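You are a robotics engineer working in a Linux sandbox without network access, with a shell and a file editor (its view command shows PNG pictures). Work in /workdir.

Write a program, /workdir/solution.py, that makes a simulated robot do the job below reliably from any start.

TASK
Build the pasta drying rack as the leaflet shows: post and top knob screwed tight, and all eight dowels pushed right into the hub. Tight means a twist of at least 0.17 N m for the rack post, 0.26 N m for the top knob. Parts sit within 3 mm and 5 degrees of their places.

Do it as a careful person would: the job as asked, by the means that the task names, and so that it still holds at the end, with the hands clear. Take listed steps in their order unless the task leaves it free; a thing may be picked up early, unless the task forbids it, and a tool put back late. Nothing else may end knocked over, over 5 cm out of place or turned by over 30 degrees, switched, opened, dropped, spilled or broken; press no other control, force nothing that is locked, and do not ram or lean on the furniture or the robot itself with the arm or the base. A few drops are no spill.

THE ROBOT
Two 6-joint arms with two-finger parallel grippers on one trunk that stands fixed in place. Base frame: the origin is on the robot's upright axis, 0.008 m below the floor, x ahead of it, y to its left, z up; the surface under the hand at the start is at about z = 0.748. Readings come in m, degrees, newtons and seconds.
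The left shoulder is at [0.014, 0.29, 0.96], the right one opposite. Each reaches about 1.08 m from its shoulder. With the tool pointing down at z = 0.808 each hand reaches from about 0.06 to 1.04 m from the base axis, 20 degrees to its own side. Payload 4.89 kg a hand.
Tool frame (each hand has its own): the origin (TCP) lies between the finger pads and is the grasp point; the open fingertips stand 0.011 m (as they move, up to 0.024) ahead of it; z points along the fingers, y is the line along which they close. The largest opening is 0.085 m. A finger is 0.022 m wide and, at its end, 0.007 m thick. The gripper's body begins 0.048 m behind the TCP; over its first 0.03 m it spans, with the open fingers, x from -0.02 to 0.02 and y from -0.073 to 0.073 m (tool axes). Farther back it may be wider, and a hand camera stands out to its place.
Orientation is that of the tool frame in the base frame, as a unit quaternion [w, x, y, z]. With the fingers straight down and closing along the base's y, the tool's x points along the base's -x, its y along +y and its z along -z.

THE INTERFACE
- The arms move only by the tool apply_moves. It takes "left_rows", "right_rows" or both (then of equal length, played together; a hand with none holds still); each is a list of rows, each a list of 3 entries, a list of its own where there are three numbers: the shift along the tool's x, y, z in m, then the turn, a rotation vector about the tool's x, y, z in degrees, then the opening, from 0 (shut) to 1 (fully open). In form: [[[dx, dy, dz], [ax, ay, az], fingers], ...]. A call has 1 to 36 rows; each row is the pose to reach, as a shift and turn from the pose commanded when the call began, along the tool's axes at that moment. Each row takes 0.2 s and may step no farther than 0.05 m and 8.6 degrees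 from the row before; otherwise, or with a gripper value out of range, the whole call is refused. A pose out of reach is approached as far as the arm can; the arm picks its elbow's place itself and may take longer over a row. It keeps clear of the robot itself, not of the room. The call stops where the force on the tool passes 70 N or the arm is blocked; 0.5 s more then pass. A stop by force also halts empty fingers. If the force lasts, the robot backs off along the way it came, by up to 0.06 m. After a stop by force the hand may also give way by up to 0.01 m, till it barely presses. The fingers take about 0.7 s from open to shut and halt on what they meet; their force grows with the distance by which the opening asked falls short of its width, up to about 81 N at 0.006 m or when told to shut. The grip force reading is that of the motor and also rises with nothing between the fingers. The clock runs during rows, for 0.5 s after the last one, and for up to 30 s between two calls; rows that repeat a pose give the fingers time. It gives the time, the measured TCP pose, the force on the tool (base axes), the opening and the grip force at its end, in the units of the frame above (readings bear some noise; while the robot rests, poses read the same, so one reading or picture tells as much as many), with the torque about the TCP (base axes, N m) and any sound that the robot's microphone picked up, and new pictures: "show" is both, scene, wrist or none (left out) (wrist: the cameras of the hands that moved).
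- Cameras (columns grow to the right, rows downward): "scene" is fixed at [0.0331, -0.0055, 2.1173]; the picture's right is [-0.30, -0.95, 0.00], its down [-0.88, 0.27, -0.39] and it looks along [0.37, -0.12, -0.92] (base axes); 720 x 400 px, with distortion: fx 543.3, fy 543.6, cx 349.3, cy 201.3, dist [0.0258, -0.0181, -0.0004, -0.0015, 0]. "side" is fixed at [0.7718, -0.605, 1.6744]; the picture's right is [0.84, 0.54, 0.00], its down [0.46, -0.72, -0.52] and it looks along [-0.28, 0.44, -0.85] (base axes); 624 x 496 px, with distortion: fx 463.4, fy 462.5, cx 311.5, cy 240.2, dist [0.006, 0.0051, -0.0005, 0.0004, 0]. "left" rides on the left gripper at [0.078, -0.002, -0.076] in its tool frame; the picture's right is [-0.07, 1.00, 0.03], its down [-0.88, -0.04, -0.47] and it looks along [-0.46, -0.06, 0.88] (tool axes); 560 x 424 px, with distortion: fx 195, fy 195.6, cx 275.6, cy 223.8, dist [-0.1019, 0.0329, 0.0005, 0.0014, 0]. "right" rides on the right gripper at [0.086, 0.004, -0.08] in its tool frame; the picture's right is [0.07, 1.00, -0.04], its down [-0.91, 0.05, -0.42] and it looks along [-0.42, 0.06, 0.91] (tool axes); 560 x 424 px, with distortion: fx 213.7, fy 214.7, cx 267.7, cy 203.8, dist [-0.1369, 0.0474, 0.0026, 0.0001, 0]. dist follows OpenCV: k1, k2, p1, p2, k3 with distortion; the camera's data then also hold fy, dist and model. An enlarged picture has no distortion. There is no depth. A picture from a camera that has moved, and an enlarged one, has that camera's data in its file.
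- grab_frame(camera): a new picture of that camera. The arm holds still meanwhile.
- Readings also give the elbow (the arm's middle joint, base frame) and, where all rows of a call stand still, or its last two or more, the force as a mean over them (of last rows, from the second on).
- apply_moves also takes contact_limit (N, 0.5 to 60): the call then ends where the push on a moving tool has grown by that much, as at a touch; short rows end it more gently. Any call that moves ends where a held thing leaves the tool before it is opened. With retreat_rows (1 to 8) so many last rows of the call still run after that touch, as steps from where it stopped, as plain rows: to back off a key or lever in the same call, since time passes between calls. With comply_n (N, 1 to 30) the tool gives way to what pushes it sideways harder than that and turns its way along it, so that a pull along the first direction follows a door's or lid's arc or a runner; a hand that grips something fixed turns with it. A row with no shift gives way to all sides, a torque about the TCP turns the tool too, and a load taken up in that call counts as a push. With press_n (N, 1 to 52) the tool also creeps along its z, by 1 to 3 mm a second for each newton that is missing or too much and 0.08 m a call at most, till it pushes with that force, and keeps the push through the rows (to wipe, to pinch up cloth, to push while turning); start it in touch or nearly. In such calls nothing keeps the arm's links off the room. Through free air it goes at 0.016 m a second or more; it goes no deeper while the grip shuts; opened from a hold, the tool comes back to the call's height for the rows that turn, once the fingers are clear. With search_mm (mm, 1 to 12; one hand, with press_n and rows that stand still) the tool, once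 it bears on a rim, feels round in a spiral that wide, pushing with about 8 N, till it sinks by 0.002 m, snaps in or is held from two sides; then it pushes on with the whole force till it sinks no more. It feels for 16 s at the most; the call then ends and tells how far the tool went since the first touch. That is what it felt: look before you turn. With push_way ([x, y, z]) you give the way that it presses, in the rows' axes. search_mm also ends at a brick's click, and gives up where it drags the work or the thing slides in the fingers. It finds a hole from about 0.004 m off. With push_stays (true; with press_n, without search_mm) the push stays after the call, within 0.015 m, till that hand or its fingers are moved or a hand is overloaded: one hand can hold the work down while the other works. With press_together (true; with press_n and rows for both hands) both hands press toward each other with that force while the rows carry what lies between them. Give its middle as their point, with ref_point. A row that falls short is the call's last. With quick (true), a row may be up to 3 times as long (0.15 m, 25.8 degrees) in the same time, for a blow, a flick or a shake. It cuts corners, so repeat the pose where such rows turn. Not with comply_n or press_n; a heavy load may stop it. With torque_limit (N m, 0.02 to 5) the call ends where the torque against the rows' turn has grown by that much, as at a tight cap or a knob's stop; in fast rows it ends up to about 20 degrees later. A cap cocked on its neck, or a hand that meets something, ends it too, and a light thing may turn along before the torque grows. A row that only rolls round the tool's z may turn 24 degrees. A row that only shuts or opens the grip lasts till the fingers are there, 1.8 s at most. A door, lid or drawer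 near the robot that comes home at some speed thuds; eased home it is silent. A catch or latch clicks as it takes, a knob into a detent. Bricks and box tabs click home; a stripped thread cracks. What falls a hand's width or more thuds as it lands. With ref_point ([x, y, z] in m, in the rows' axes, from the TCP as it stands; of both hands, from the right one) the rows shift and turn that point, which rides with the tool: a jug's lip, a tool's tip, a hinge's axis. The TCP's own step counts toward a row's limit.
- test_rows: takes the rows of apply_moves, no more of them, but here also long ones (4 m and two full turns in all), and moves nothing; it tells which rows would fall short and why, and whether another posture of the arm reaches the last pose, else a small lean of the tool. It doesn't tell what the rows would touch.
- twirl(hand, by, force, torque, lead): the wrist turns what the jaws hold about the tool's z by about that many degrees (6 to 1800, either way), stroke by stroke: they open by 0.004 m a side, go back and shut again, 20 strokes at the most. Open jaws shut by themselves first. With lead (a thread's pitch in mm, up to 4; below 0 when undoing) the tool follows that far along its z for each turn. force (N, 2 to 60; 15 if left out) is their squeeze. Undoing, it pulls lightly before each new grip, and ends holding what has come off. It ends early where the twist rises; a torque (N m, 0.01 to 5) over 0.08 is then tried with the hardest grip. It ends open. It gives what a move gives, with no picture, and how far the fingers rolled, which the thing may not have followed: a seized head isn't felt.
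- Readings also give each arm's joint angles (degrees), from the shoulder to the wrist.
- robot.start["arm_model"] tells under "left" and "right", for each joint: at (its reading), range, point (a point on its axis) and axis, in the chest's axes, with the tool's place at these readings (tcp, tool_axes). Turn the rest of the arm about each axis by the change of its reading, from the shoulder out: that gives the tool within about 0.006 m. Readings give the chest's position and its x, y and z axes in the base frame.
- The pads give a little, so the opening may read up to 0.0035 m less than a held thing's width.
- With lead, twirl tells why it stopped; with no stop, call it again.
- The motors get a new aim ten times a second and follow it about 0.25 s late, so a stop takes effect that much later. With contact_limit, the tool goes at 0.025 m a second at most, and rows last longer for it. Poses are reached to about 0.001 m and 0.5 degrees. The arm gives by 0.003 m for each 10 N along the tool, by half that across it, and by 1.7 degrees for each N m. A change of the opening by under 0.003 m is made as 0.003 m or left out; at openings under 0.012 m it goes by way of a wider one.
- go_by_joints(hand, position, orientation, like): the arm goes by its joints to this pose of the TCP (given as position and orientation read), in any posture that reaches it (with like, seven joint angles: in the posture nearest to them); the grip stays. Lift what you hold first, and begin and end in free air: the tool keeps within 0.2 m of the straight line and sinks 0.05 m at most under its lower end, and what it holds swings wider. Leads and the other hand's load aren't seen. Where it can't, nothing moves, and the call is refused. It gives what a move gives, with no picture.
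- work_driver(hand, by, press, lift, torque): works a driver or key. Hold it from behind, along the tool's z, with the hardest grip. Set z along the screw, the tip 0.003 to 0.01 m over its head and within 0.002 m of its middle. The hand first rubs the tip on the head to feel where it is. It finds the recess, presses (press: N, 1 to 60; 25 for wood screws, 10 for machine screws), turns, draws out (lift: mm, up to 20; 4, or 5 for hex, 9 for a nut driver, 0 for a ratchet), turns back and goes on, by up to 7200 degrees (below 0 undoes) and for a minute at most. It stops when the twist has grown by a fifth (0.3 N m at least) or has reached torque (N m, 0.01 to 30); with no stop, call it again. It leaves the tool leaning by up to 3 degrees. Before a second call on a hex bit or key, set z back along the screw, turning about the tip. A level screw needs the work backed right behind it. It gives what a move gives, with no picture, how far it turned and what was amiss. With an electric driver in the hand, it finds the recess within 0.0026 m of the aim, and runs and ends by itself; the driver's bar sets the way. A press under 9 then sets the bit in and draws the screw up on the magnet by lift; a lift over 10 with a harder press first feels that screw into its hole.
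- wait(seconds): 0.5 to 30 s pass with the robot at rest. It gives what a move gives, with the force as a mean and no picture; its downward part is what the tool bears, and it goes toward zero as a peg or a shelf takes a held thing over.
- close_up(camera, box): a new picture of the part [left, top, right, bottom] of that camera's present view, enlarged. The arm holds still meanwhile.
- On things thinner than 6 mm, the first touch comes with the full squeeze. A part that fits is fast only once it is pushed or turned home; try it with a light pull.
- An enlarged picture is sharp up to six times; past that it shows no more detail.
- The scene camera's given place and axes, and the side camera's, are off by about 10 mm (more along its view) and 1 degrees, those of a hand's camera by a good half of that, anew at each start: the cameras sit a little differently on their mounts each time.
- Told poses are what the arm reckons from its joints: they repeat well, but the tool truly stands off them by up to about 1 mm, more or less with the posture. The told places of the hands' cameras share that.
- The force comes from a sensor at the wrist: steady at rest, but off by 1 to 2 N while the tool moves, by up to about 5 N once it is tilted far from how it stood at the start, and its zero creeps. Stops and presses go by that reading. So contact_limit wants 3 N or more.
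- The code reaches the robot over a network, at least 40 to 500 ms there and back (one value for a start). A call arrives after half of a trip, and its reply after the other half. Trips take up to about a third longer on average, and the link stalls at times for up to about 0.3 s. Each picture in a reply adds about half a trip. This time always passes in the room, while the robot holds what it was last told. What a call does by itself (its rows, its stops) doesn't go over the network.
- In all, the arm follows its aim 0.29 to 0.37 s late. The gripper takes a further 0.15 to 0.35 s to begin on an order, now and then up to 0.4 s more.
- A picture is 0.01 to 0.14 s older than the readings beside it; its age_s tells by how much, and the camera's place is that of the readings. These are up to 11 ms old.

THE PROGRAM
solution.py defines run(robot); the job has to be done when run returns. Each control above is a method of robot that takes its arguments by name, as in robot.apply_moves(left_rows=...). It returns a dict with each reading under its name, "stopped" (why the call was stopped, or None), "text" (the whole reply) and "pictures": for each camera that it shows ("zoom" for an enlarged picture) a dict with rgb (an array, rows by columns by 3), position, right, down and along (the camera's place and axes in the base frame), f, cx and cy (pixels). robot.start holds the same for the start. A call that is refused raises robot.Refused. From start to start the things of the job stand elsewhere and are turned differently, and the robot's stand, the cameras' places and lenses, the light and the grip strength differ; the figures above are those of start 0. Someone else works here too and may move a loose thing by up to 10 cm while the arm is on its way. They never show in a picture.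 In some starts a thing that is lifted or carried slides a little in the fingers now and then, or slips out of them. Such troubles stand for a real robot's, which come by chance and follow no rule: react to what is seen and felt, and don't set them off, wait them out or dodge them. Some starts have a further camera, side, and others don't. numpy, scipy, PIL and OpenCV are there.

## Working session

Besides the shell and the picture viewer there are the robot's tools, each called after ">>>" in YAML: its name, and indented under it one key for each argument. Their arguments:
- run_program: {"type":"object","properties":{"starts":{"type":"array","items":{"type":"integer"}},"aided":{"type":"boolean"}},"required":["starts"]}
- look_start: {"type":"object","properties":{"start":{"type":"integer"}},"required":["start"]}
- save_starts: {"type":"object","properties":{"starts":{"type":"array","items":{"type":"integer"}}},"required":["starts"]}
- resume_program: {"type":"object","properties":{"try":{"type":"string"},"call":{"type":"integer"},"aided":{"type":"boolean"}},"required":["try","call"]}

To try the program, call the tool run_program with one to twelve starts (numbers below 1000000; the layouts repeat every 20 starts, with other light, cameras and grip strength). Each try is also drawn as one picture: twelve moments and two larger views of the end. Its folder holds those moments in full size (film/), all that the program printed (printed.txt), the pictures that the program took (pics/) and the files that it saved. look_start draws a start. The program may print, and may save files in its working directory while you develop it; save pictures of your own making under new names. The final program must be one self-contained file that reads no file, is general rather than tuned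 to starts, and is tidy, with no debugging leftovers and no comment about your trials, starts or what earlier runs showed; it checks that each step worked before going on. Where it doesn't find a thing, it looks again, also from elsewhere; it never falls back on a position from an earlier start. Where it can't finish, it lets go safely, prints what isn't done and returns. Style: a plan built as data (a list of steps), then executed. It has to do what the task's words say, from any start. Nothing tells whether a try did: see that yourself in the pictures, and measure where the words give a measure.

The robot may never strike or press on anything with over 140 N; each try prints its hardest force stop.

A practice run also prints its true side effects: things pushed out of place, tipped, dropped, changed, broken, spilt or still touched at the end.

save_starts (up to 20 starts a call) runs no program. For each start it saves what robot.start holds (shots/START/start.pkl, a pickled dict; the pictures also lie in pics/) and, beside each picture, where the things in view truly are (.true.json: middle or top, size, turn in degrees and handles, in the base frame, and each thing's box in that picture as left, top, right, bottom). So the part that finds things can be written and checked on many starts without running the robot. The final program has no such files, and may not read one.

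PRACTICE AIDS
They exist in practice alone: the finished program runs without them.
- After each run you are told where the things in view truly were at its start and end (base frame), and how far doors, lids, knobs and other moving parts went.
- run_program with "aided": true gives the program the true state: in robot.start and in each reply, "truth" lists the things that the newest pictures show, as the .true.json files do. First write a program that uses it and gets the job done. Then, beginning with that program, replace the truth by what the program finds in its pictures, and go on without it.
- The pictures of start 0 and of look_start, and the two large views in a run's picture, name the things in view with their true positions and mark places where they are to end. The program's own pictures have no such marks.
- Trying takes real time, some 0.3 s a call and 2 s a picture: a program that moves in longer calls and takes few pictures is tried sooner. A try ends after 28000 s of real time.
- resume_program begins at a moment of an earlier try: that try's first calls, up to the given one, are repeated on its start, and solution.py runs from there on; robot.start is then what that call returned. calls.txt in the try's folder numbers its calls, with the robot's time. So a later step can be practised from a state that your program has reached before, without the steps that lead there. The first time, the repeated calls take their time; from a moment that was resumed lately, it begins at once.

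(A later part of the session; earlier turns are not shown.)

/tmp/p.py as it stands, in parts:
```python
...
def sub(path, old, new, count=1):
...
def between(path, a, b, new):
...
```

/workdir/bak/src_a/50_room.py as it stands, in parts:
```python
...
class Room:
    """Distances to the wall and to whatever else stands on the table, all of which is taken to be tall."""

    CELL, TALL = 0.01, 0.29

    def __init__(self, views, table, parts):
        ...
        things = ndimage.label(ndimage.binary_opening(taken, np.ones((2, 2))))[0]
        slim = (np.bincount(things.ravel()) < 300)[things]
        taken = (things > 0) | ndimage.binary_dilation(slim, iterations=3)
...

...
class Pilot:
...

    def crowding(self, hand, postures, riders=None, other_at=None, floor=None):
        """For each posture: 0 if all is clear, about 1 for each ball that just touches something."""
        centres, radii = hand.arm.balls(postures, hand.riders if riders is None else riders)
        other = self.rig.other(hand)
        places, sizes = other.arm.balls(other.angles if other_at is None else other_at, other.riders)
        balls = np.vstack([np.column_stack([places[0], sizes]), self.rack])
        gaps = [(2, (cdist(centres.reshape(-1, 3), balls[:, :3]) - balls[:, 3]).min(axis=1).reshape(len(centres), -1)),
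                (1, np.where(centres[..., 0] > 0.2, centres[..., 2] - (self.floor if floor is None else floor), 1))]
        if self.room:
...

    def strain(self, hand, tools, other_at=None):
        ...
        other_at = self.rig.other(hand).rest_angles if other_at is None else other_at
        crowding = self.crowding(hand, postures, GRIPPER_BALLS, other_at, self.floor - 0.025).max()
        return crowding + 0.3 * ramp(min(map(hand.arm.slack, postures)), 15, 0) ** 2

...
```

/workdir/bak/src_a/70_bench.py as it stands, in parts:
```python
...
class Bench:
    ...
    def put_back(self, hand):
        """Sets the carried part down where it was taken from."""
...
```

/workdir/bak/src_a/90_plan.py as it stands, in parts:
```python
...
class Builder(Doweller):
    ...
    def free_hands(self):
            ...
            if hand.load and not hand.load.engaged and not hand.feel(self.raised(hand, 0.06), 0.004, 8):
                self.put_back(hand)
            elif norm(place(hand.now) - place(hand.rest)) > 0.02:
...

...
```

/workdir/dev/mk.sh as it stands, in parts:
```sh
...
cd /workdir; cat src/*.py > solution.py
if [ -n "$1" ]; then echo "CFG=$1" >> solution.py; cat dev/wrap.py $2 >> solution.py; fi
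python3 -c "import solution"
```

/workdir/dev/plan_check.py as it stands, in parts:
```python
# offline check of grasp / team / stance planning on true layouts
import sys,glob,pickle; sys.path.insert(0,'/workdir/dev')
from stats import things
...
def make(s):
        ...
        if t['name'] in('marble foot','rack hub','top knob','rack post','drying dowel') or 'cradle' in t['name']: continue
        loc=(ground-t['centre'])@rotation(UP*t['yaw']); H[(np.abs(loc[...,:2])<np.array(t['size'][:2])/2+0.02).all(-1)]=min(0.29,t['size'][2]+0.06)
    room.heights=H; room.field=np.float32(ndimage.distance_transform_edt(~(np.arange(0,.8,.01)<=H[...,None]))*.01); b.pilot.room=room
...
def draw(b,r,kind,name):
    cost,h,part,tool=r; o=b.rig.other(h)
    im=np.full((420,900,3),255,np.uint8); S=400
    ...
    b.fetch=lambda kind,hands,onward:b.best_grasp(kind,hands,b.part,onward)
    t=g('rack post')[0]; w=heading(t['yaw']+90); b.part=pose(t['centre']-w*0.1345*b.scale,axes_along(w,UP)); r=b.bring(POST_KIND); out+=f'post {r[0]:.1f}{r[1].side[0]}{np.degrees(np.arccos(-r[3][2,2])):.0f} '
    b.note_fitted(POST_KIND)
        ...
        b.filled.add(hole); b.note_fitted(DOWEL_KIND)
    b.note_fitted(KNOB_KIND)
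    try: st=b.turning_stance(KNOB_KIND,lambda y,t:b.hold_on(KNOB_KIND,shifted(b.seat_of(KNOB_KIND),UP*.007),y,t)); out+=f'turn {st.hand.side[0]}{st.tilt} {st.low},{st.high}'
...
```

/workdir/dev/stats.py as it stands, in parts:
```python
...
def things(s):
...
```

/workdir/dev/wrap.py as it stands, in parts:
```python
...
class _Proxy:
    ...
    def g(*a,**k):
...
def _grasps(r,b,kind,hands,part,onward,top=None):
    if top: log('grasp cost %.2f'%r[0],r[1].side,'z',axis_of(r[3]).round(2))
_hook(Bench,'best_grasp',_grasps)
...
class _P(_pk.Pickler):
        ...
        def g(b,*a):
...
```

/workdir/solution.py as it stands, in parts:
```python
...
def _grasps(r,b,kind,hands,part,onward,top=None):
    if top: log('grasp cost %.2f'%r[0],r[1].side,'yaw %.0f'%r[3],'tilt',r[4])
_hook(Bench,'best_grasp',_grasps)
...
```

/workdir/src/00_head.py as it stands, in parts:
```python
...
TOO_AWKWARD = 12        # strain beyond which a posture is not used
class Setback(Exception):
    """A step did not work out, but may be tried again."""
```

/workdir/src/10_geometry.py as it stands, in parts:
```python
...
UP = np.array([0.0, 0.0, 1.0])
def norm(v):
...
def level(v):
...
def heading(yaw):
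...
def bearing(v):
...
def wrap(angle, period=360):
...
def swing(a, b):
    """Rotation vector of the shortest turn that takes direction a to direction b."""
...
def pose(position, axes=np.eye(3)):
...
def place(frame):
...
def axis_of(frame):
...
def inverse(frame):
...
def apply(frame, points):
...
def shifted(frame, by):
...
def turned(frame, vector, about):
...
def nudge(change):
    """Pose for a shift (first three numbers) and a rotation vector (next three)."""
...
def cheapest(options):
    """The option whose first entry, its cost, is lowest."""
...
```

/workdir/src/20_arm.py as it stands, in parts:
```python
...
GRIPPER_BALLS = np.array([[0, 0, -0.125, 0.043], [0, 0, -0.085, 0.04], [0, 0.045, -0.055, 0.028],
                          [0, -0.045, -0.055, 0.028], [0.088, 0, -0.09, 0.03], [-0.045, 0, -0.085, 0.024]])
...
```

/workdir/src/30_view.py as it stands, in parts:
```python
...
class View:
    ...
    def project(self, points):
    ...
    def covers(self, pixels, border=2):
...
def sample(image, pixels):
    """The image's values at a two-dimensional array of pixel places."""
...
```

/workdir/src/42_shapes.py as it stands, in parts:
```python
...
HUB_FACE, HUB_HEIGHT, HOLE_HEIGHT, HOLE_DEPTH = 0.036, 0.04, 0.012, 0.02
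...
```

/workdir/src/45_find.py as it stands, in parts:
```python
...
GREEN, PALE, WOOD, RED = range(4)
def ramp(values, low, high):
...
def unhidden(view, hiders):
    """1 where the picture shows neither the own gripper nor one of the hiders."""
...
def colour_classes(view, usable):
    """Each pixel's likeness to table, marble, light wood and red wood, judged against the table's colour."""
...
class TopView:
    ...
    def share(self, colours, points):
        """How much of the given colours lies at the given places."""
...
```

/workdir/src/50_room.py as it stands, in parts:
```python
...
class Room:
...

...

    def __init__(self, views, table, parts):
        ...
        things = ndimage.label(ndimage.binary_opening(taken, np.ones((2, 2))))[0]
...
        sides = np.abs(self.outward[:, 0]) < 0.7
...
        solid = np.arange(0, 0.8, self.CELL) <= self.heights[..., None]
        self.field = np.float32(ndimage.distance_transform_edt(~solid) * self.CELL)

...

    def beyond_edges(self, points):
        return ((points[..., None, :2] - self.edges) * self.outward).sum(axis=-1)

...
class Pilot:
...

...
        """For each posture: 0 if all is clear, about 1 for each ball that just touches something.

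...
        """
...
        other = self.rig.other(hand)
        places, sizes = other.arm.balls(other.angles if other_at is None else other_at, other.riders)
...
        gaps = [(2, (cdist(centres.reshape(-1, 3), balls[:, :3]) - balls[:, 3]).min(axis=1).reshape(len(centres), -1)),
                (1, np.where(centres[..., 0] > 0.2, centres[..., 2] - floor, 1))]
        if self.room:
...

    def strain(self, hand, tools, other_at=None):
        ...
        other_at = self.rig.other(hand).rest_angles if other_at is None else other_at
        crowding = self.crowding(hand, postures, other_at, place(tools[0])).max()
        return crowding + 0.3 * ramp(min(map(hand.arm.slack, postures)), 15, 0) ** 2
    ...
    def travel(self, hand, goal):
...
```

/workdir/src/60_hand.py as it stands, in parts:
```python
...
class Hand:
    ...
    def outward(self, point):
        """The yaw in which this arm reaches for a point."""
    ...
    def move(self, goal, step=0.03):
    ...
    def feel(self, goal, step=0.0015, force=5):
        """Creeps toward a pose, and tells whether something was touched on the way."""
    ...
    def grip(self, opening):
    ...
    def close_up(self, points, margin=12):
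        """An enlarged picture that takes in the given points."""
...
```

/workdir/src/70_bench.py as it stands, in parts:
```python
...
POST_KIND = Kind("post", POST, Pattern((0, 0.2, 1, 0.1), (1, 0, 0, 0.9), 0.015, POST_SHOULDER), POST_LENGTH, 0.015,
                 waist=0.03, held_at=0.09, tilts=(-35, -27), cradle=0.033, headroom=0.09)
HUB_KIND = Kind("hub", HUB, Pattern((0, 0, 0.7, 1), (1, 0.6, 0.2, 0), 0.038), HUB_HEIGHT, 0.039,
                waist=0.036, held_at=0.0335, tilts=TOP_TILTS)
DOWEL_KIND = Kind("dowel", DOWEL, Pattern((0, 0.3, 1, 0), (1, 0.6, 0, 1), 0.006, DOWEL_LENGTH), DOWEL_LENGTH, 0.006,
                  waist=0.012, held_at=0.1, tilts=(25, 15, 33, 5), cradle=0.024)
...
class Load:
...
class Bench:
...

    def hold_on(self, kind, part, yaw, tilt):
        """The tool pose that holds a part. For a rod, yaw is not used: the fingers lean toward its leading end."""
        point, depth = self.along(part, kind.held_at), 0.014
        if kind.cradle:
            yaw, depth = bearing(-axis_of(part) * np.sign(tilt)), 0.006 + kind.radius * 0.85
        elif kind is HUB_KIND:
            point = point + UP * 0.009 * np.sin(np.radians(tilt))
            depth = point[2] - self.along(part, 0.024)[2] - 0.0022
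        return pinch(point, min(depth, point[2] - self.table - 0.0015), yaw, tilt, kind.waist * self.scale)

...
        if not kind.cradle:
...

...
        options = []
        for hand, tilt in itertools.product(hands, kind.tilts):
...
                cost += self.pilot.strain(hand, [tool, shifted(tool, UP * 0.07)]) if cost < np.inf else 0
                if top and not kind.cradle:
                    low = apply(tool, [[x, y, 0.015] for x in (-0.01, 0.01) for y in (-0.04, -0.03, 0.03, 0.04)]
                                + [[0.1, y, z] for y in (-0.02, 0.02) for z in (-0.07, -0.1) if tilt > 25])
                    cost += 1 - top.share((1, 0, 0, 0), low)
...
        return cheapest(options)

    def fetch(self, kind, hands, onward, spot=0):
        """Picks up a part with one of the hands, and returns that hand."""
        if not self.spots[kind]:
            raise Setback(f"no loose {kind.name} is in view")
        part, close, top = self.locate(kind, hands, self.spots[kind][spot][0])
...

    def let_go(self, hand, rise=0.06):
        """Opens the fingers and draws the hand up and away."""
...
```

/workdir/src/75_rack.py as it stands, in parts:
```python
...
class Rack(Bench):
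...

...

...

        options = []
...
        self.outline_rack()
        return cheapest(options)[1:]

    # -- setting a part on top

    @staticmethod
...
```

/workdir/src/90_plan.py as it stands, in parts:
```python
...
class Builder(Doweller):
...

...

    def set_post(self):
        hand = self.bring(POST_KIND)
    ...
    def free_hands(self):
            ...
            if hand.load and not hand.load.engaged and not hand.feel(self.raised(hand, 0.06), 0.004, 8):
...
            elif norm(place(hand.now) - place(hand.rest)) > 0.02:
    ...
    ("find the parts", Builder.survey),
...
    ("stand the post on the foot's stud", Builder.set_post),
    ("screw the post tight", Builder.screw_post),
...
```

View /workdir/viz/a.png

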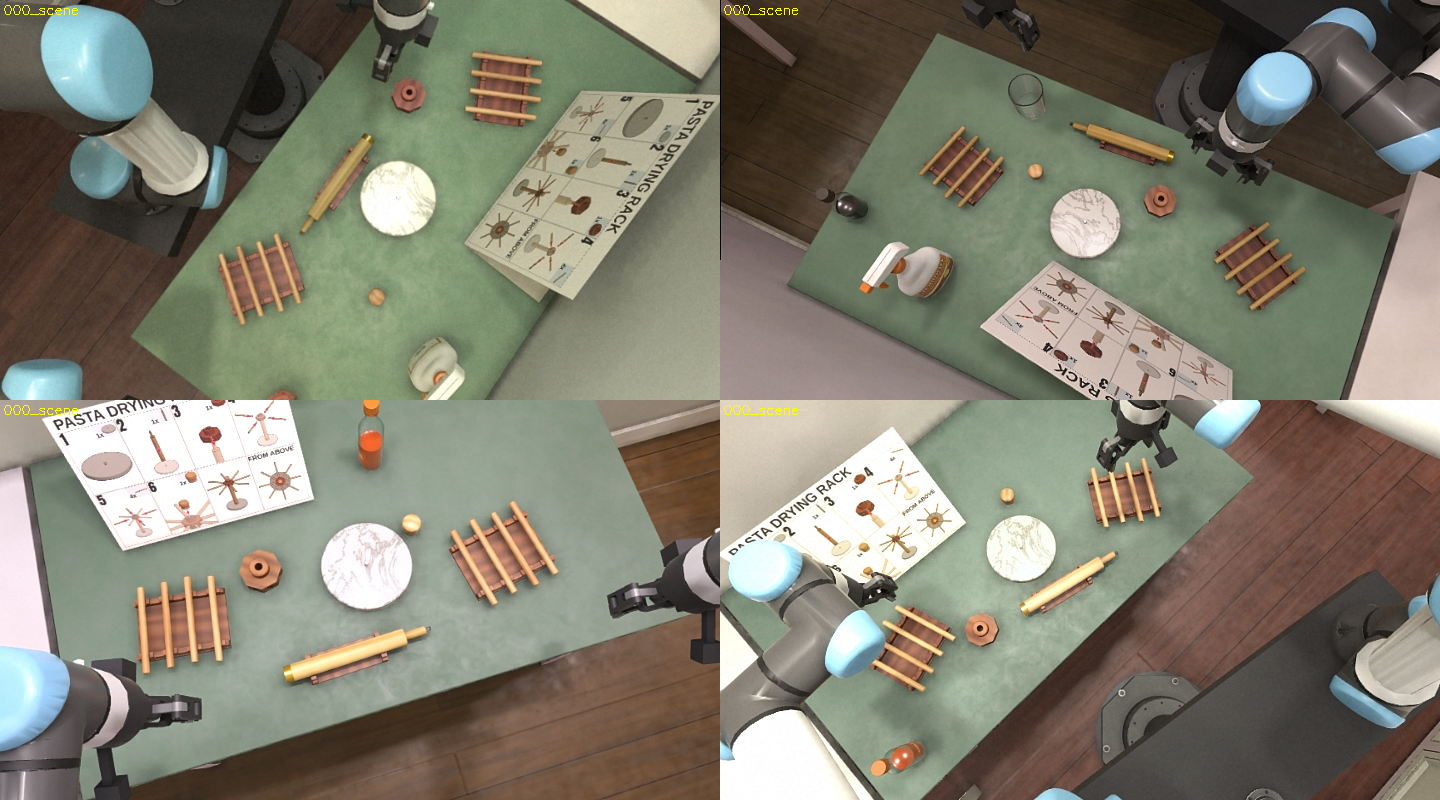

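```bash
cd /workdir && cat > /tmp/e.py <<'EOF'
import sys; sys.path.insert(0,'/workdir/dev')
from p import *
R='src/50_room.py'
sub(R,'''    """Distances to the wall and to whatever else stands on the table, all of which is taken to be tall."""

    CELL, TALL = 0.01, 0.29
''','''    """Distances to the wall and to whatever else stands on the table."""

    CELL, LOW, TALL = 0.01, 0.11, 0.29
''')
between(R,'''        slim = (np.bincount''','''        solid = np.arange''','''        self.heights = np.full(bare.shape, -1.0)
        greens = [(view, cv2.erode(colour_classes(view, mask)[..., GREEN] * mask, np.ones((5, 5))))
                  for view in views for mask in [unhidden(view, ())]]
        for number in range(1, things.max() + 1):
            thing = things == number
            covered = ndimage.binary_dilation(thing, iterations=3) if thing.sum() < 300 else thing
            self.heights[covered] = np.maximum(self.heights[covered], self.height_over(ground[covered], greens))
        sides = np.abs(self.outward[:, 0]) < 0.7
        self.heights[(beyond[..., sides].max(axis=-1, initial=0) > 0.12) & (ground[..., 0] > 0.5)] = self.TALL
        self.heights[beyond[..., self.outward[:, 0].argmax()] > 0.02] = 1.0
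        clear = ndimage.distance_transform_edt(bare & (self.heights < 0) & (beyond.max(axis=-1) < -0.02)) * self.CELL
        self.free_places = ground[::3, ::3][clear[::3, ::3] > 0.05]
''')
sub(R,'''    def beyond_edges(self''','''    def height_over(self, ground, greens):
        """The height above which the table can be seen through every point over these places."""
        heights = np.arange(self.LOW, self.TALL, self.CELL)
        points = ground + heights[:, None, None] * UP
        through = [view.covers(view.project(points)) * sample(green, view.project(points)) for view, green in greens]
        return min(heights[(np.max(through, axis=0) < 0.7).any(axis=1)].max(initial=self.LOW) + 0.02, self.TALL)

    def beyond_edges(self''')
sub(R,'''    def crowding(self, hand, postures, riders=None, other_at=None, floor=None):
        """For each posture: 0 if all is clear, about 1 for each ball that just touches something."""
        centres, radii = hand.arm.balls(postures, hand.riders if riders is None else riders)
        other = self.rig.other(hand)
        places, sizes = other.arm.balls(other.angles if other_at is None else other_at, other.riders)
        balls = np.vstack([np.column_stack([places[0], sizes]), self.rack])
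''','''    def crowding(self, hand, postures, other_at=None, work=None):
        """For each posture: 0 if all is clear, about 1 for each ball that just touches something.

        If the hand is at work on a point, its fingers and what lies close to that point do not count.
        """
        riders, rack, floor = hand.riders, self.rack, self.floor
        if work is not None:
            riders, rack, floor = GRIPPER_BALLS, rack[norm(rack[:, :3] - work) > 0.06], floor - 0.025
        centres, radii = hand.arm.balls(postures, riders)
        other = self.rig.other(hand)
        places, sizes = other.arm.balls(other.angles if other_at is None else other_at, other.riders)
        balls = np.vstack([np.column_stack([places[0], sizes]), rack])
''')
sub(R,'centres[..., 2] - (self.floor if floor is None else floor), 1)','centres[..., 2] - floor, 1)')
sub(R,'self.crowding(hand, postures, GRIPPER_BALLS, other_at, self.floor - 0.025)','self.crowding(hand, postures, other_at, place(tools[0]))')
B='src/70_bench.py'
between(B,'    def hold_on(','    def let_go(','''    def hold_on(self, kind, part, yaw, tilt):
        """The tool pose that holds a part. For a rod, yaw is not used: the fingers lean toward its leading end."""
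        point, depth = self.along(part, kind.held_at), 0.014
        if kind.cradle:
            yaw, depth = bearing(-axis_of(part) * np.sign(tilt)), 0.006 + kind.radius * 0.85
        elif kind is HUB_KIND:
            point = point + UP * 0.009 * np.sin(np.radians(tilt))
            depth = point[2] - self.along(part, 0.024)[2] - 0.0022
        return pinch(point, min(depth, point[2] - self.table - 0.0015), yaw, tilt, kind.waist * self.scale)

    def approaches(self, kind, hand, part, tilt):
        """The ways to take a part that leave it at the same tilt in the fingers, as (effort, part, tool)."""
        if not kind.cradle:
            return [(0.0005 * abs(aside), part, self.hold_on(kind, part, hand.outward(place(part)) + aside, tilt))
                    for aside in range(-135, 136, 15)]
        ends = [part, part @ nudge([0, 0, kind.length * self.scale, 180, 0, 0])] if kind is DOWEL_KIND else [part]
        leans = (0, -12, 12) if self.along(part, kind.held_at)[2] > self.table + 0.018 else (0,)
        return [(0.02 * abs(lean), end, turned(shifted(self.hold_on(kind, end, 0, tilt), UP * 0.00012 * abs(lean)),
                                               axis_of(end) * lean, place(end))) for end in ends for lean in leans]

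    def best_grasp(self, kind, hands, part, onward, top=None):
        """The best way to take a part, as (cost, hand, part, tool). onward rates what comes after."""
        options = []
        for hand, tilt in itertools.product(hands, kind.tilts):
            ways = self.approaches(kind, hand, part, tilt)
            later = onward(hand, inverse(ways[0][2]) @ ways[0][1]) + 0.006 * abs(tilt - kind.tilts[0])
            for effort, end, tool in ways:
                cost = later + effort + 0.1 * norm(place(tool) - 0.2 * axis_of(tool) - hand.arm.base)
                cost += self.pilot.strain(hand, [tool, shifted(tool, UP * 0.07)]) if cost < np.inf else 0
                if top and not kind.cradle:
                    low = apply(tool, [[x, y, 0.015] for x in (-0.01, 0.01) for y in (-0.04, -0.03, 0.03, 0.04)]
                                + [[0.1, y, z] for y in (-0.02, 0.02) for z in (-0.07, -0.1) if tilt > 25])
                    cost += 1 - top.share((1, 0, 0, 0), low)
                options.append((cost, hand, end, tool))
        return cheapest(options)

    def fetch(self, kind, hands, onward, spot=0):
        """Picks up a part with one of the hands, and returns that hand."""
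        if not self.spots[kind]:
            raise Setback(f"no loose {kind.name} is in view")
        part, close, top = self.locate(kind, hands, self.spots[kind][spot][0])
        cost, hand, seen, tool = self.best_grasp(kind, hands, part, onward, top)
        if cost > TOO_AWKWARD:
            raise Setback(f"there is no clear way to take the {kind.name}")
        self.rest(*(other for other in hands if other is not hand))
        self.pilot.travel(hand, shifted(tool, UP * 0.06))
        views = [hand.close_up(self.extent(kind, seen))] + [close] * (close.camera is hand.camera)
        part, support = self.best_fit(views, kind, [seen], self.lying_spread(kind), 0.005)
        if support < 0.45:
            raise Setback(f"the {kind.name} has moved")
        tool, waist = part @ inverse(seen) @ tool, kind.waist * self.scale
        hand.opening = waist + 0.018
        hand.move(shifted(tool, UP * 0.035), 0.012)
        if hand.feel(tool, 0.004, 8):
            if place(hand.now)[2] > place(tool)[2] + 0.004:
                raise Setback(f"the fingers met something beside the {kind.name}")
            hand.move(shifted(hand.now, UP * 0.0015))
        hand.grip(0)
        if abs(hand.width - waist) > 0.004:
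            raise Setback(f"the fingers did not close on the {kind.name}")
        in_hand = inverse(hand.now) @ part
        held = self.along(in_hand, kind.held_at)
        in_hand = turned(in_hand, swing(axis_of(in_hand), axis_of(in_hand) * [1, 0, 1]), held)
        hand.load = Load(kind, shifted(in_hand, [0, -held[1], 0]), part, hand.width, self.scale)
        middle = self.along(part, kind.length / 2)
        del self.spots[kind][np.argmin([norm(point - middle) for point, _ in self.spots[kind]])]
        hand.move(shifted(hand.aim, UP * 0.07), 0.015)
        return hand

    def put_down(self, hand, at):
        """Sets the carried part down on the table or its cradle."""
        tool = at @ inverse(hand.load.in_hand)
        self.pilot.travel(hand, shifted(tool, UP * 0.06))
        hand.feel(shifted(tool, -UP * 0.02), 0.003)
        self.let_go(hand)

''')
K='src/75_rack.py'
sub(K,'''    # -- setting a part on top
''','''    def waiting_place(self, point):
        """A free place for the knob, which lies at point, that can be reached under the finished rack, and the hand for it."""
        hub, reach = self.along(self.seat_of(HUB_KIND), HOLE_HEIGHT), 0.17 * self.scale
        self.pilot.rack = np.array([[*(hub + heading(yaw) * reach), 0.015] for yaw in range(0, 360, 15)])
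        others = [at for kind in (POST_KIND, HUB_KIND, DOWEL_KIND) for at, _ in self.spots[kind]] + [self.base]

        def strain(hand, at):
            tool = self.hold_on(KNOB_KIND, pose(at), hand.outward(at), 10)
            return self.pilot.strain(hand, [tool, shifted(tool, UP * 0.15)])

        options = []
        for at, hand in itertools.product([point, *self.pilot.room.free_places], self.hands):
            if norm(at - point) < 0.45 and hand.flank * (point - self.base)[1] > -0.05:
                cost = 2 * ramp(norm(at - self.base) - reach, 0.08, 0.02) + 0.3 * norm(at - hand.arm.base)
                if at is not point:
                    cost += 0.7 + 0.5 * norm(at - point) + ramp(norm(level(others - at)).min(), 0.19, 0.1)
                options.append((cost + strain(hand, at), at, hand))
        self.outline_rack()
        return cheapest(options)[1:]

    # -- setting a part on top
''')
P='src/90_plan.py'
sub(P,'''    def set_post(self):''','''    def move_knob_aside(self):
        if not self.spots[KNOB_KIND]:
            raise Setback("no loose knob is in view")
        point = level(self.spots[KNOB_KIND][0][0]) + UP * self.table
        at, hand = self.waiting_place(point)
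        if at is not point:
            load = self.fetch(KNOB_KIND, [hand], lambda *_: 0).load
            self.put_down(hand, self.upright_over(load.in_hand, at, hand.outward(at)) @ load.in_hand)
            self.spots[KNOB_KIND] = [(at, 0)]
            self.locate(KNOB_KIND, [hand], at)

    def set_post(self):''')
sub(P,'self.put_back(hand)','self.put_down(hand, hand.load.source)')
sub(P,'''    ("stand the post''','''    ("put the top knob where the dowels will not overhang it", Builder.move_knob_aside),
    ("stand the post''')
W='dev/wrap.py'
sub(W,"r[1].side,'yaw %.0f'%r[3],'tilt',r[4])","r[1].side,'z',axis_of(r[3]).round(2))")
C='dev/plan_check.py'
sub(C,"cost,h,part,yaw,tilt=r; tool=b.hold_on(kind,part,yaw,tilt);","cost,h,part,tool=r;")
sub(C,"{r[4]}","{np.degrees(np.arccos(-r[3][2,2])):.0f}",0)
sub(C,"H[(np.abs(loc[...,:2])<np.array(t['size'][:2])/2+0.02).all(-1)]=0.29","H[(np.abs(loc[...,:2])<np.array(t['size'][:2])/2+0.02).all(-1)]=min(0.29,t['size'][2]+0.06)")
between(C,"    t=g('top knob')[0]; b.part","    b.note_fitted(KNOB_KIND)","")
EOF
python3 /tmp/e.py; (python3 dev/plan_check.py 0 1 2 3 4 5 6 7 8 9 22 28 29 42 48 49 > /tmp/a.txt 2>&1 & python3 dev/plan_check.py 10 11 12 13 14 15 16 17 18 19 30 32 36 50 52 56 > /tmp/b.txt 2>&1; wait); cat /tmp/a.txt /tmp/b.txt | sed 's/0\.[012]\///g'
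```

```text
0 post 0.1l35 turn r0 -180,150 | hub 0.1r0 | [r t20 -70,80] 25 25 25 25 [l t0 -190,140] 25 25 25 25 turn r0 -180,150
1 post 0.0r35 turn l0 -160,180 | hub 0.1l0 | [l t0 -180,150] 33 33 33 33 [r t0 -140,190] 33 33 33 33 turn l0 -160,180
2 post 0.1l35 turn r0 -180,150 | hub 0.1r0 | [r t10 -100,100] 0.4/35 0.4/35 0.5/35 0.4/35 [l t0 -190,140] 0.3/25 33 33 33 turn r0 -180,150
3 post 0.1r35 turn l0 -160,180 | hub 0.1l0 | [l t0 -180,150] 33 33 33 33 [r t0 -140,190] 33 33 33 33 turn l0 -160,180
4 post 0.1l35 turn l0 -160,180 | hub 0.2l28 | [r t0 -150,180] 33 33 33 33 [l t10 -120,80] 25 25 25 25 turn l0 -160,180
5 post 0.1r35 turn l0 -160,180 | hub 0.1l0 | [r t0 -150,180] 33 33 33 33 [l t0 -190,140] 33 33 33 33 turn l0 -160,180
6 post 0.1l35 turn l0 -150,180 | hub 0.2l20 | [r t28 -150,180] 33 33 33 33 [l t28 -150,140] 25 25 25 33 turn r0 -180,160
7 post 0.1l35 turn l0 -160,180 | hub 0.1l0 | [r t36 -120,140] 25 25 25 25 [l t28 -100,80] 33 33 33 33 turn l0 -160,180
8 post 0.1r35 turn l0 -160,180 | hub 0.1l10 | [r t10 -120,130] 33 33 0.4/35 0.4/35 [l t0 -190,140] 33 33 33 33 turn r0 -180,150
9 post 0.0r35 turn r0 -180,160 | hub 0.1l10 | [l t28 -120,120] 0.5/35 0.5/35 0.5/35 0.4/35 [r t28 -90,90] 33 25 25 25 turn r0 -180,160
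22 post 0.1l35 turn r0 -180,150 | hub 0.1r0 | [r t10 -100,100] 0.4/35 0.4/35 0.5/35 0.4/35 [l t0 -190,140] 0.3/25 33 33 33 turn r0 -180,150
28 post 0.1r35 turn l0 -160,180 | hub 0.1l10 | [r t10 -120,130] 33 33 0.4/35 0.4/35 [l t0 -190,140] 33 33 33 33 turn r0 -180,150
29 post 0.0r35 turn r0 -180,160 | hub 0.2l28 | [l t28 -120,120] 33 33 33 33 [r t28 -90,90] 33 25 25 25 turn r0 -180,160
42 post 0.1l35 turn r0 -180,150 | hub 0.1r0 | [r t10 -100,100] 0.4/35 0.4/35 0.5/35 0.4/35 [l t0 -190,140] 0.3/25 33 33 33 turn r0 -180,150
48 post 0.1r35 turn l0 -160,180 | hub 0.1l10 | [r t10 -120,130] 33 33 0.4/35 0.4/35 [l t0 -190,140] 33 33 33 33 turn r0 -180,150
49 post 0.0r35 turn r0 -180,160 | hub 0.1l10 | [l t28 -120,120] 0.5/35 0.5/35 0.5/35 0.4/35 [r t28 -90,90] 33 25 25 25 turn r0 -180,160
10 post 0.1l35 turn r0 -180,160 | hub 0.1l10 | [r t28 -90,90] 1.5/15 1.6/15 2.5/15 0.7/28 [l t28 -120,70] 33 33 33 33 turn r10 -100,100
11 post 0.0l35 turn l0 -150,180 | hub 0.1l0 | [r t0 -150,180] 33 33 33 33 [l t0 -180,150] 33 33 33 33 turn l0 -150,180
12 post 0.1r35 turn r0 -180,150 | hub 0.3l36 | [l t0 -180,150] 33 33 33 33 [r t28 -80,100] 0.3/25 0.4/28 0.5/28 0.5/28 turn r0 -180,150
13 post 0.1r35 turn r20 -70,70 | hub 0.3l28 | [r t28 -50,60] 25 25 25 25 [l t20 -60,60] 25 25 25 25 turn r20 -50,50
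14 post 0.0l35 turn l0 -150,180 | hub 0.1l0 | [r t0 -150,180] 33 33 33 33 [l t0 -190,140] 33 33 33 33 turn l0 -150,180
15 post 0.0l35 turn l0 -150,180 | hub 0.1l0 | [r t0 -160,180] 33 33 33 33 [l t0 -190,150] 33 33 25 25 turn l0 -150,180
16 post 0.1r35 turn r0 -180,160 | hub 0.1l0 | [r t0 -150,180] 33 33 33 33 [l t0 -190,140] 0.3/35 0.8/35 2.9/33 2.1/33 turn l0 -160,180
17 post 0.1r35 turn l0 -160,180 | hub 0.1r0 | [l t28 -150,140] 33 33 33 33 [r t28 -100,110] 0.3/25 0.6/28 0.5/28 0.3/25 turn l0 -160,180
18 post 0.1r35 turn l0 -150,180 | hub 0.1l0 | [l t0 -180,150] 25 25 25 0.5/28 [r t0 -140,190] 25 25 25 25 turn l0 -150,180
19 post 0.0l35 turn l0 -160,180 | hub 0.1l0 | [r t0 -160,180] 25 25 25 25 [l t0 -190,150] 25 25 25 25 turn l0 -160,180
30 post 0.1l35 turn r0 -180,160 | hub 0.1l10 | [r t28 -90,90] 1.5/15 1.6/15 2.5/15 0.7/28 [l t28 -120,70] 33 33 33 33 turn r10 -100,100
32 post 0.1r35 turn r0 -180,150 | hub 0.3l36 | [l t0 -180,150] 33 33 33 33 [r t28 -80,100] 0.3/25 0.4/28 0.5/28 0.5/28 turn r0 -180,150
36 post 0.1r35 turn l0 -160,180 | hub 0.1l0 | [r t0 -150,180] 33 33 33 33 [l t0 -190,140] 33 33 33 33 turn l0 -160,180
50 post 0.1l35 turn r0 -180,160 | hub 0.1l10 | [r t28 -90,90] 1.5/15 1.6/15 2.5/15 0.7/28 [l t28 -120,70] 33 33 33 33 turn r10 -100,100
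52 post 0.1r35 turn r0 -180,150 | hub 0.3l36 | [l t0 -180,150] 33 33 33 33 [r t28 -80,100] 0.3/25 0.4/28 0.5/28 0.5/28 turn r0 -180,150
56 post 0.1r35 turn l0 -160,180 | hub 0.1l0 | [r t0 -150,180] 33 33 33 33 [l t0 -190,140] 0.3/25 0.4/35 0.5/35 0.6/35 turn l0 -160,180
```

```bash
cd /workdir && sed -n 20,40p dev/dv.py; cat dev/ds.py | head -8
```

```text
def calibrate_ds(d,V):
    ft=truth(d,'marble foot')[0]; c=np.array([*ft['centre'][:2],ft['foot_top_z'][0]]); out={}
    F=[Solid([(0.0848,0.002),(0.0848,0.019),(0.0844,0.0205),(0.0833,0.0216),(0.082,0.022)],sides=96,traced_from=1,spacing=0.006)]
    s=truth(d,'rack post')[0]['size'][2]/0.269
    for h in 'lr':
        def placed(v): return lambda x:v.eye@inverse(nudge(x))@inverse(v.eye)@pose(c+x[6:9])@sc(s+x[9])
        S=[Sight(V[f'{h}c{i}'],F,placed(V[f'{h}c{i}'])) for i in range(5)]
        x,sup=fit(S,[.006]*3+[.7]*3+[.02]*3+[.05],0.025); S[0].view.camera.correction=nudge(x); out[h]=(c+x[6:9],s+x[9])
    return out
def loose_view(path):
    p=load(path); return View(p,Camera(p,np.eye(4)),0.085)
def section(view,origin,axis,rmax,z0,z1,px=0.0001):
    "picture sampled on the plane through the axis that faces the camera, with a mm grid"
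    side=unit(np.cross(axis,place(view.eye)-origin)); r,z=np.meshgrid(np.arange(-rmax,rmax,px),np.arange(z1,z0,-px))
    im=sample(view.rgb,view.project(origin+r[...,None]*side+z[...,None]*axis)).copy()
    for k in np.arange(np.ceil(z0*200)*5,z1*1000,5): y=int(round((z1-k/1000)/px)); im[min(y,len(im)-1),::6]=255; cv2.putText(im,str(int(k)),(0,y-1),0,0.35,(255,255,0))
    for k in np.arange(-int(rmax*200)*5,rmax*1000,5): x=int(round((rmax+k/1000)/px)); im[::6,min(x,im.shape[1]-1)]=255
    return im
import pickle, glob, sys, numpy as np, cv2
from PIL import Image
np.set_printoptions(precision=3,suppress=True,linewidth=200)
def datasets(): return sorted(glob.glob('/workdir/runs/*/data.pkl'))
def load(f): return pickle.load(open(f,'rb'))
def tile(ims,out,cols=4,scale=1.0,labels=None):
    ims=[cv2.resize(np.ascontiguousarray(i),None,fx=scale,fy=scale,interpolation=cv2.INTER_AREA if scale<1 else cv2.INTER_CUBIC) for i in ims]
    ims=[np.dstack([i]*3) if i.ndim==2 else i for i in ims]
```

```bash
cd /workdir && ls && wc -l src/* && cat dev/mk.sh && cat src/00_head.py src/10_geometry.py src/20_arm.py
```

```text
bak
dev
pics
runs
shots
solution.py
src
start0
viz
   29 src/00_head.py
  108 src/10_geometry.py
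   84 src/20_arm.py
   51 src/30_view.py
  142 src/40_fit.py
   42 src/42_shapes.py
  105 src/45_find.py
  134 src/50_room.py
  151 src/60_hand.py
  369 src/70_bench.py
  264 src/75_rack.py
  256 src/80_dowels.py
  148 src/90_plan.py
 1883 total
#!/bin/bash
# usage: mk.sh ["dict(...)" [experiment.py]]   (no args: clean build)
cd /workdir; cat src/*.py > solution.py
if [ -n "$1" ]; then echo "CFG=$1" >> solution.py; cat dev/wrap.py $2 >> solution.py; fi
python3 -c "import solution"
"""Builds the pasta drying rack: post, hub, eight dowels and top knob, in the leaflet's order.

Lengths are in metres and angles in degrees. A pose is a 4x4 matrix in the base frame. A part's own z runs
along its axis, from its lower (or leading) end. Part sizes are nominal and are scaled by what the cameras measure.
"""
import functools
import itertools
from dataclasses import dataclass, field

import cv2
import numpy as np
from scipy import ndimage
from scipy.sparse.csgraph import dijkstra
from scipy.spatial.distance import cdist
from scipy.spatial.transform import Rotation

TABLE_GUESS = 0.745     # height of the table until it is measured
FULL_OPENING = 0.085
MAX_ROWS = 36
ARM_GIVE = 0.0004       # metres for each newton
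WRIST_GIVE = 1.7        # degrees for each N m
MOST_PUSH = 60          # newtons on a dowel
SNUG = 0.11             # N m at which a thread is taken to have run down
TOO_AWKWARD = 12        # strain beyond which a posture is not used


class Setback(Exception):
    """A step did not work out, but may be tried again."""


# ---------------------------------------------------------------- geometry

UP = np.array([0.0, 0.0, 1.0])


def norm(v):
    return np.linalg.norm(v, axis=-1)


def unit(v):
    return v / np.maximum(norm(v), 1e-12)[..., None]


def level(v):
    return v * [1.0, 1.0, 0.0]


def heading(yaw):
    return np.array([np.cos(np.radians(yaw)), np.sin(np.radians(yaw)), 0.0])


def bearing(v):
    return np.degrees(np.arctan2(v[1], v[0]))


def wrap(angle, period=360):
    return (angle + period / 2) % period - period / 2


def rotation(vector):
    return Rotation.from_rotvec(vector, degrees=True).as_matrix()


def rotation_vector(matrix):
    return Rotation.from_matrix(matrix[..., :3, :3]).as_rotvec(degrees=True)


def swing(a, b):
    """Rotation vector of the shortest turn that takes direction a to direction b."""
    axis = np.cross(a, b)
    return unit(axis) * np.degrees(np.arctan2(norm(axis), a @ b))


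def pose(position, axes=np.eye(3)):
    result = np.eye(4)
    result[:3, :3], result[:3, 3] = axes, position
    return result


def axes_along(z, x):
    """Axes with the given z, and with x as near to the given one as can be."""
    z = unit(z)
    x = unit(x - z * (x @ z))
    return np.column_stack([x, np.cross(z, x), z])


def leaning(yaw, tilt=0.0):
    """Tool axes with the fingers down and leaning toward yaw by tilt; the camera is behind them."""
    return rotation(UP * yaw) @ rotation([0, 180 - tilt, 0])


def place(frame):
    return frame[..., :3, 3]


def axis_of(frame):
    return frame[..., :3, 2]


def inverse(frame):
    return np.linalg.inv(frame)


def apply(frame, points):
    return np.asarray(points, float) @ frame[:3, :3].T + frame[:3, 3]


def shifted(frame, by):
    return pose(by) @ frame


def turned(frame, vector, about):
    return pose(about, rotation(vector)) @ pose(-about) @ frame


def nudge(change):
    """Pose for a shift (first three numbers) and a rotation vector (next three)."""
    return pose(change[:3], rotation(change[3:6]))


def line(start, end, step=0.04, fewest=1):
    """Evenly spaced poses from start (left out) to end."""
    shift, turn = place(end) - place(start), rotation_vector(inverse(start) @ end)
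    count = int(np.ceil(max(norm(shift) / step, norm(turn) / 8, fewest)))
    return [pose(place(start) + shift * t, start[:3, :3] @ rotation(turn * t))
            for t in np.arange(1, count + 1) / count]


def cheapest(options):
    """The option whose first entry, its cost, is lowest."""
    return min(options, key=lambda option: option[0])


def balls_along(start, end, radius, count):
    """Rows of x, y, z, radius that stand for a rod."""
    return np.column_stack([np.linspace(start, end, count), np.full(count, radius)])


# ---------------------------------------------------------------- arm model

class Arm:
    """Closed-form kinematics of one arm, elbow up, and a ball model of its bulk."""

    JOINTS = [0, 1, 3, 4, 5, 6]
    LINK_RADII = [0.065] * 5 + [0.06] + [0.05] * 5 + [0.055, 0.06, 0.055, 0.055, 0.055, 0.045]

    def __init__(self, model, chest):
        points, axes = (np.array(model[key], float)[self.JOINTS] for key in ("point", "axis"))
        self.mirror = np.array([1.0, np.sign(axes[0, 2]), 1.0])
        self.base = chest + points[0]
        self.upper = norm(np.cross(points[2] - points[1], axes[1]))
        self.fore = norm(np.cross(points[3] - points[2], axes[1]))
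        self.offset = abs((points[4] - points[0]) @ axes[1])
        self.wrist = abs((points[5] - points[4]) @ axes[4])
        self.tool = abs((model["tcp"] - points[4]) @ axes[5])
        self.limits = np.array(model["range"], float)[self.JOINTS] + [4, -4]
        self.limits[2, 0] = 16
        self.limits[4] = 22, 158

    def solve(self, tool):
        """Joint angles for a tool pose, or None if it is out of reach."""
        x, z = tool[:3, 0] * self.mirror, axis_of(tool) * self.mirror
        wrist = (place(tool) - self.base) * self.mirror - self.tool * z
        if norm(wrist[:2]) < 1.5 * self.offset:
            return None
        pan = np.arctan2(wrist[1], wrist[0]) - np.arcsin(self.offset / norm(wrist[:2]))
        out, across = np.array([np.cos(pan), np.sin(pan), 0]), np.array([-np.sin(pan), np.cos(pan), 0])
        dip = np.arctan2(-z @ out, -z[2])
        link = out * np.cos(dip) - UP * np.sin(dip)
        reach, height = (wrist - self.wrist * link) @ out, (wrist - self.wrist * link)[2]
        bend = (reach ** 2 + height ** 2 - self.upper ** 2 - self.fore ** 2) / (2 * self.upper * self.fore)
        if abs(bend) > 1:
            return None
        elbow = np.arccos(bend)
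        lift = np.arctan2(reach, height) - np.arctan2(self.fore * np.sin(elbow), self.upper + self.fore * bend)
        roll = np.arctan2(np.cross(x, link) @ z, -link @ x)
        angles = np.degrees([pan, lift, elbow, lift + elbow - dip, np.arccos(np.clip(z @ across, -1, 1)), roll])
        middle = self.limits.mean(axis=1)
        angles = middle + wrap(angles - middle)
        return angles if self.slack(angles) >= 0 else None

    def slack(self, angles):
        """Degrees left to the nearest joint limit."""
        return min((angles - self.limits[:, 0]).min(), (self.limits[:, 1] - angles).min())

    def forward(self, angles):
        """Tool poses and the centres of the links' balls, for rows of joint angles."""
        pan, lift, elbow, pitch, yaw, roll = np.radians(np.atleast_2d(angles)).T[:, :, None]
        out = np.cos(pan) * [1, 0, 0] + np.sin(pan) * [0, 1, 0]
        across = np.cross(UP, out)
        dip = lift + elbow - pitch
        link = out * np.cos(dip) - UP * np.sin(dip)
        z = across * np.cos(yaw) - (out * np.sin(dip) + UP * np.cos(dip)) * np.sin(yaw)
        x = np.cross(link, z) * np.sin(roll) - link * np.cos(roll)
        bend = self.upper * (out * np.sin(lift) + UP * np.cos(lift))
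        fore = self.fore * (out * np.sin(lift + elbow) + UP * np.cos(lift + elbow))
        knuckle = bend + fore + self.offset * across
        wrist = knuckle + self.wrist * link
        centres = [self.offset * across + bend * t for t in np.linspace(0, 1, 5)]
        centres += [bend + fore * t for t in np.linspace(0, 1, 7)]
        centres += [knuckle - 0.015 * link, knuckle + 0.05 * link, wrist - 0.015 * z, wrist + 0.03 * z, wrist + 0.08 * z]
        x, z, tip = x * self.mirror, z * self.mirror, (wrist + self.tool * z) * self.mirror + self.base
        tools = np.tile(np.eye(4), (len(tip), 1, 1))
        tools[:, :3] = np.stack([x, np.cross(z, x), z, tip], axis=-1)
        return tools, np.stack(centres, axis=1) * self.mirror + self.base

    def balls(self, angles, riders):
        """Centres and radii of the links' balls and of balls that ride with the tool."""
        tools, links = self.forward(angles)
        riding = np.einsum("nij,kj->nki", tools[:, :3, :3], riders[:, :3]) + place(tools)[:, None]
        return np.concatenate([links, riding], axis=1), np.concatenate([self.LINK_RADII, riders[:, 3]])


GRIPPER_BALLS = np.array([[0, 0, -0.125, 0.043], [0, 0, -0.085, 0.04], [0, 0.045, -0.055, 0.028],
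                          [0, -0.045, -0.055, 0.028], [0.088, 0, -0.09, 0.03], [-0.045, 0, -0.085, 0.024]])


def finger_balls(opening):
    return np.array([[0, side * (opening / 2 + out), z, radius] for side in (1, -1)
                     for out, z, radius in ((0.012, -0.02, 0.02), (0.003, 0.01, 0.013))])
```

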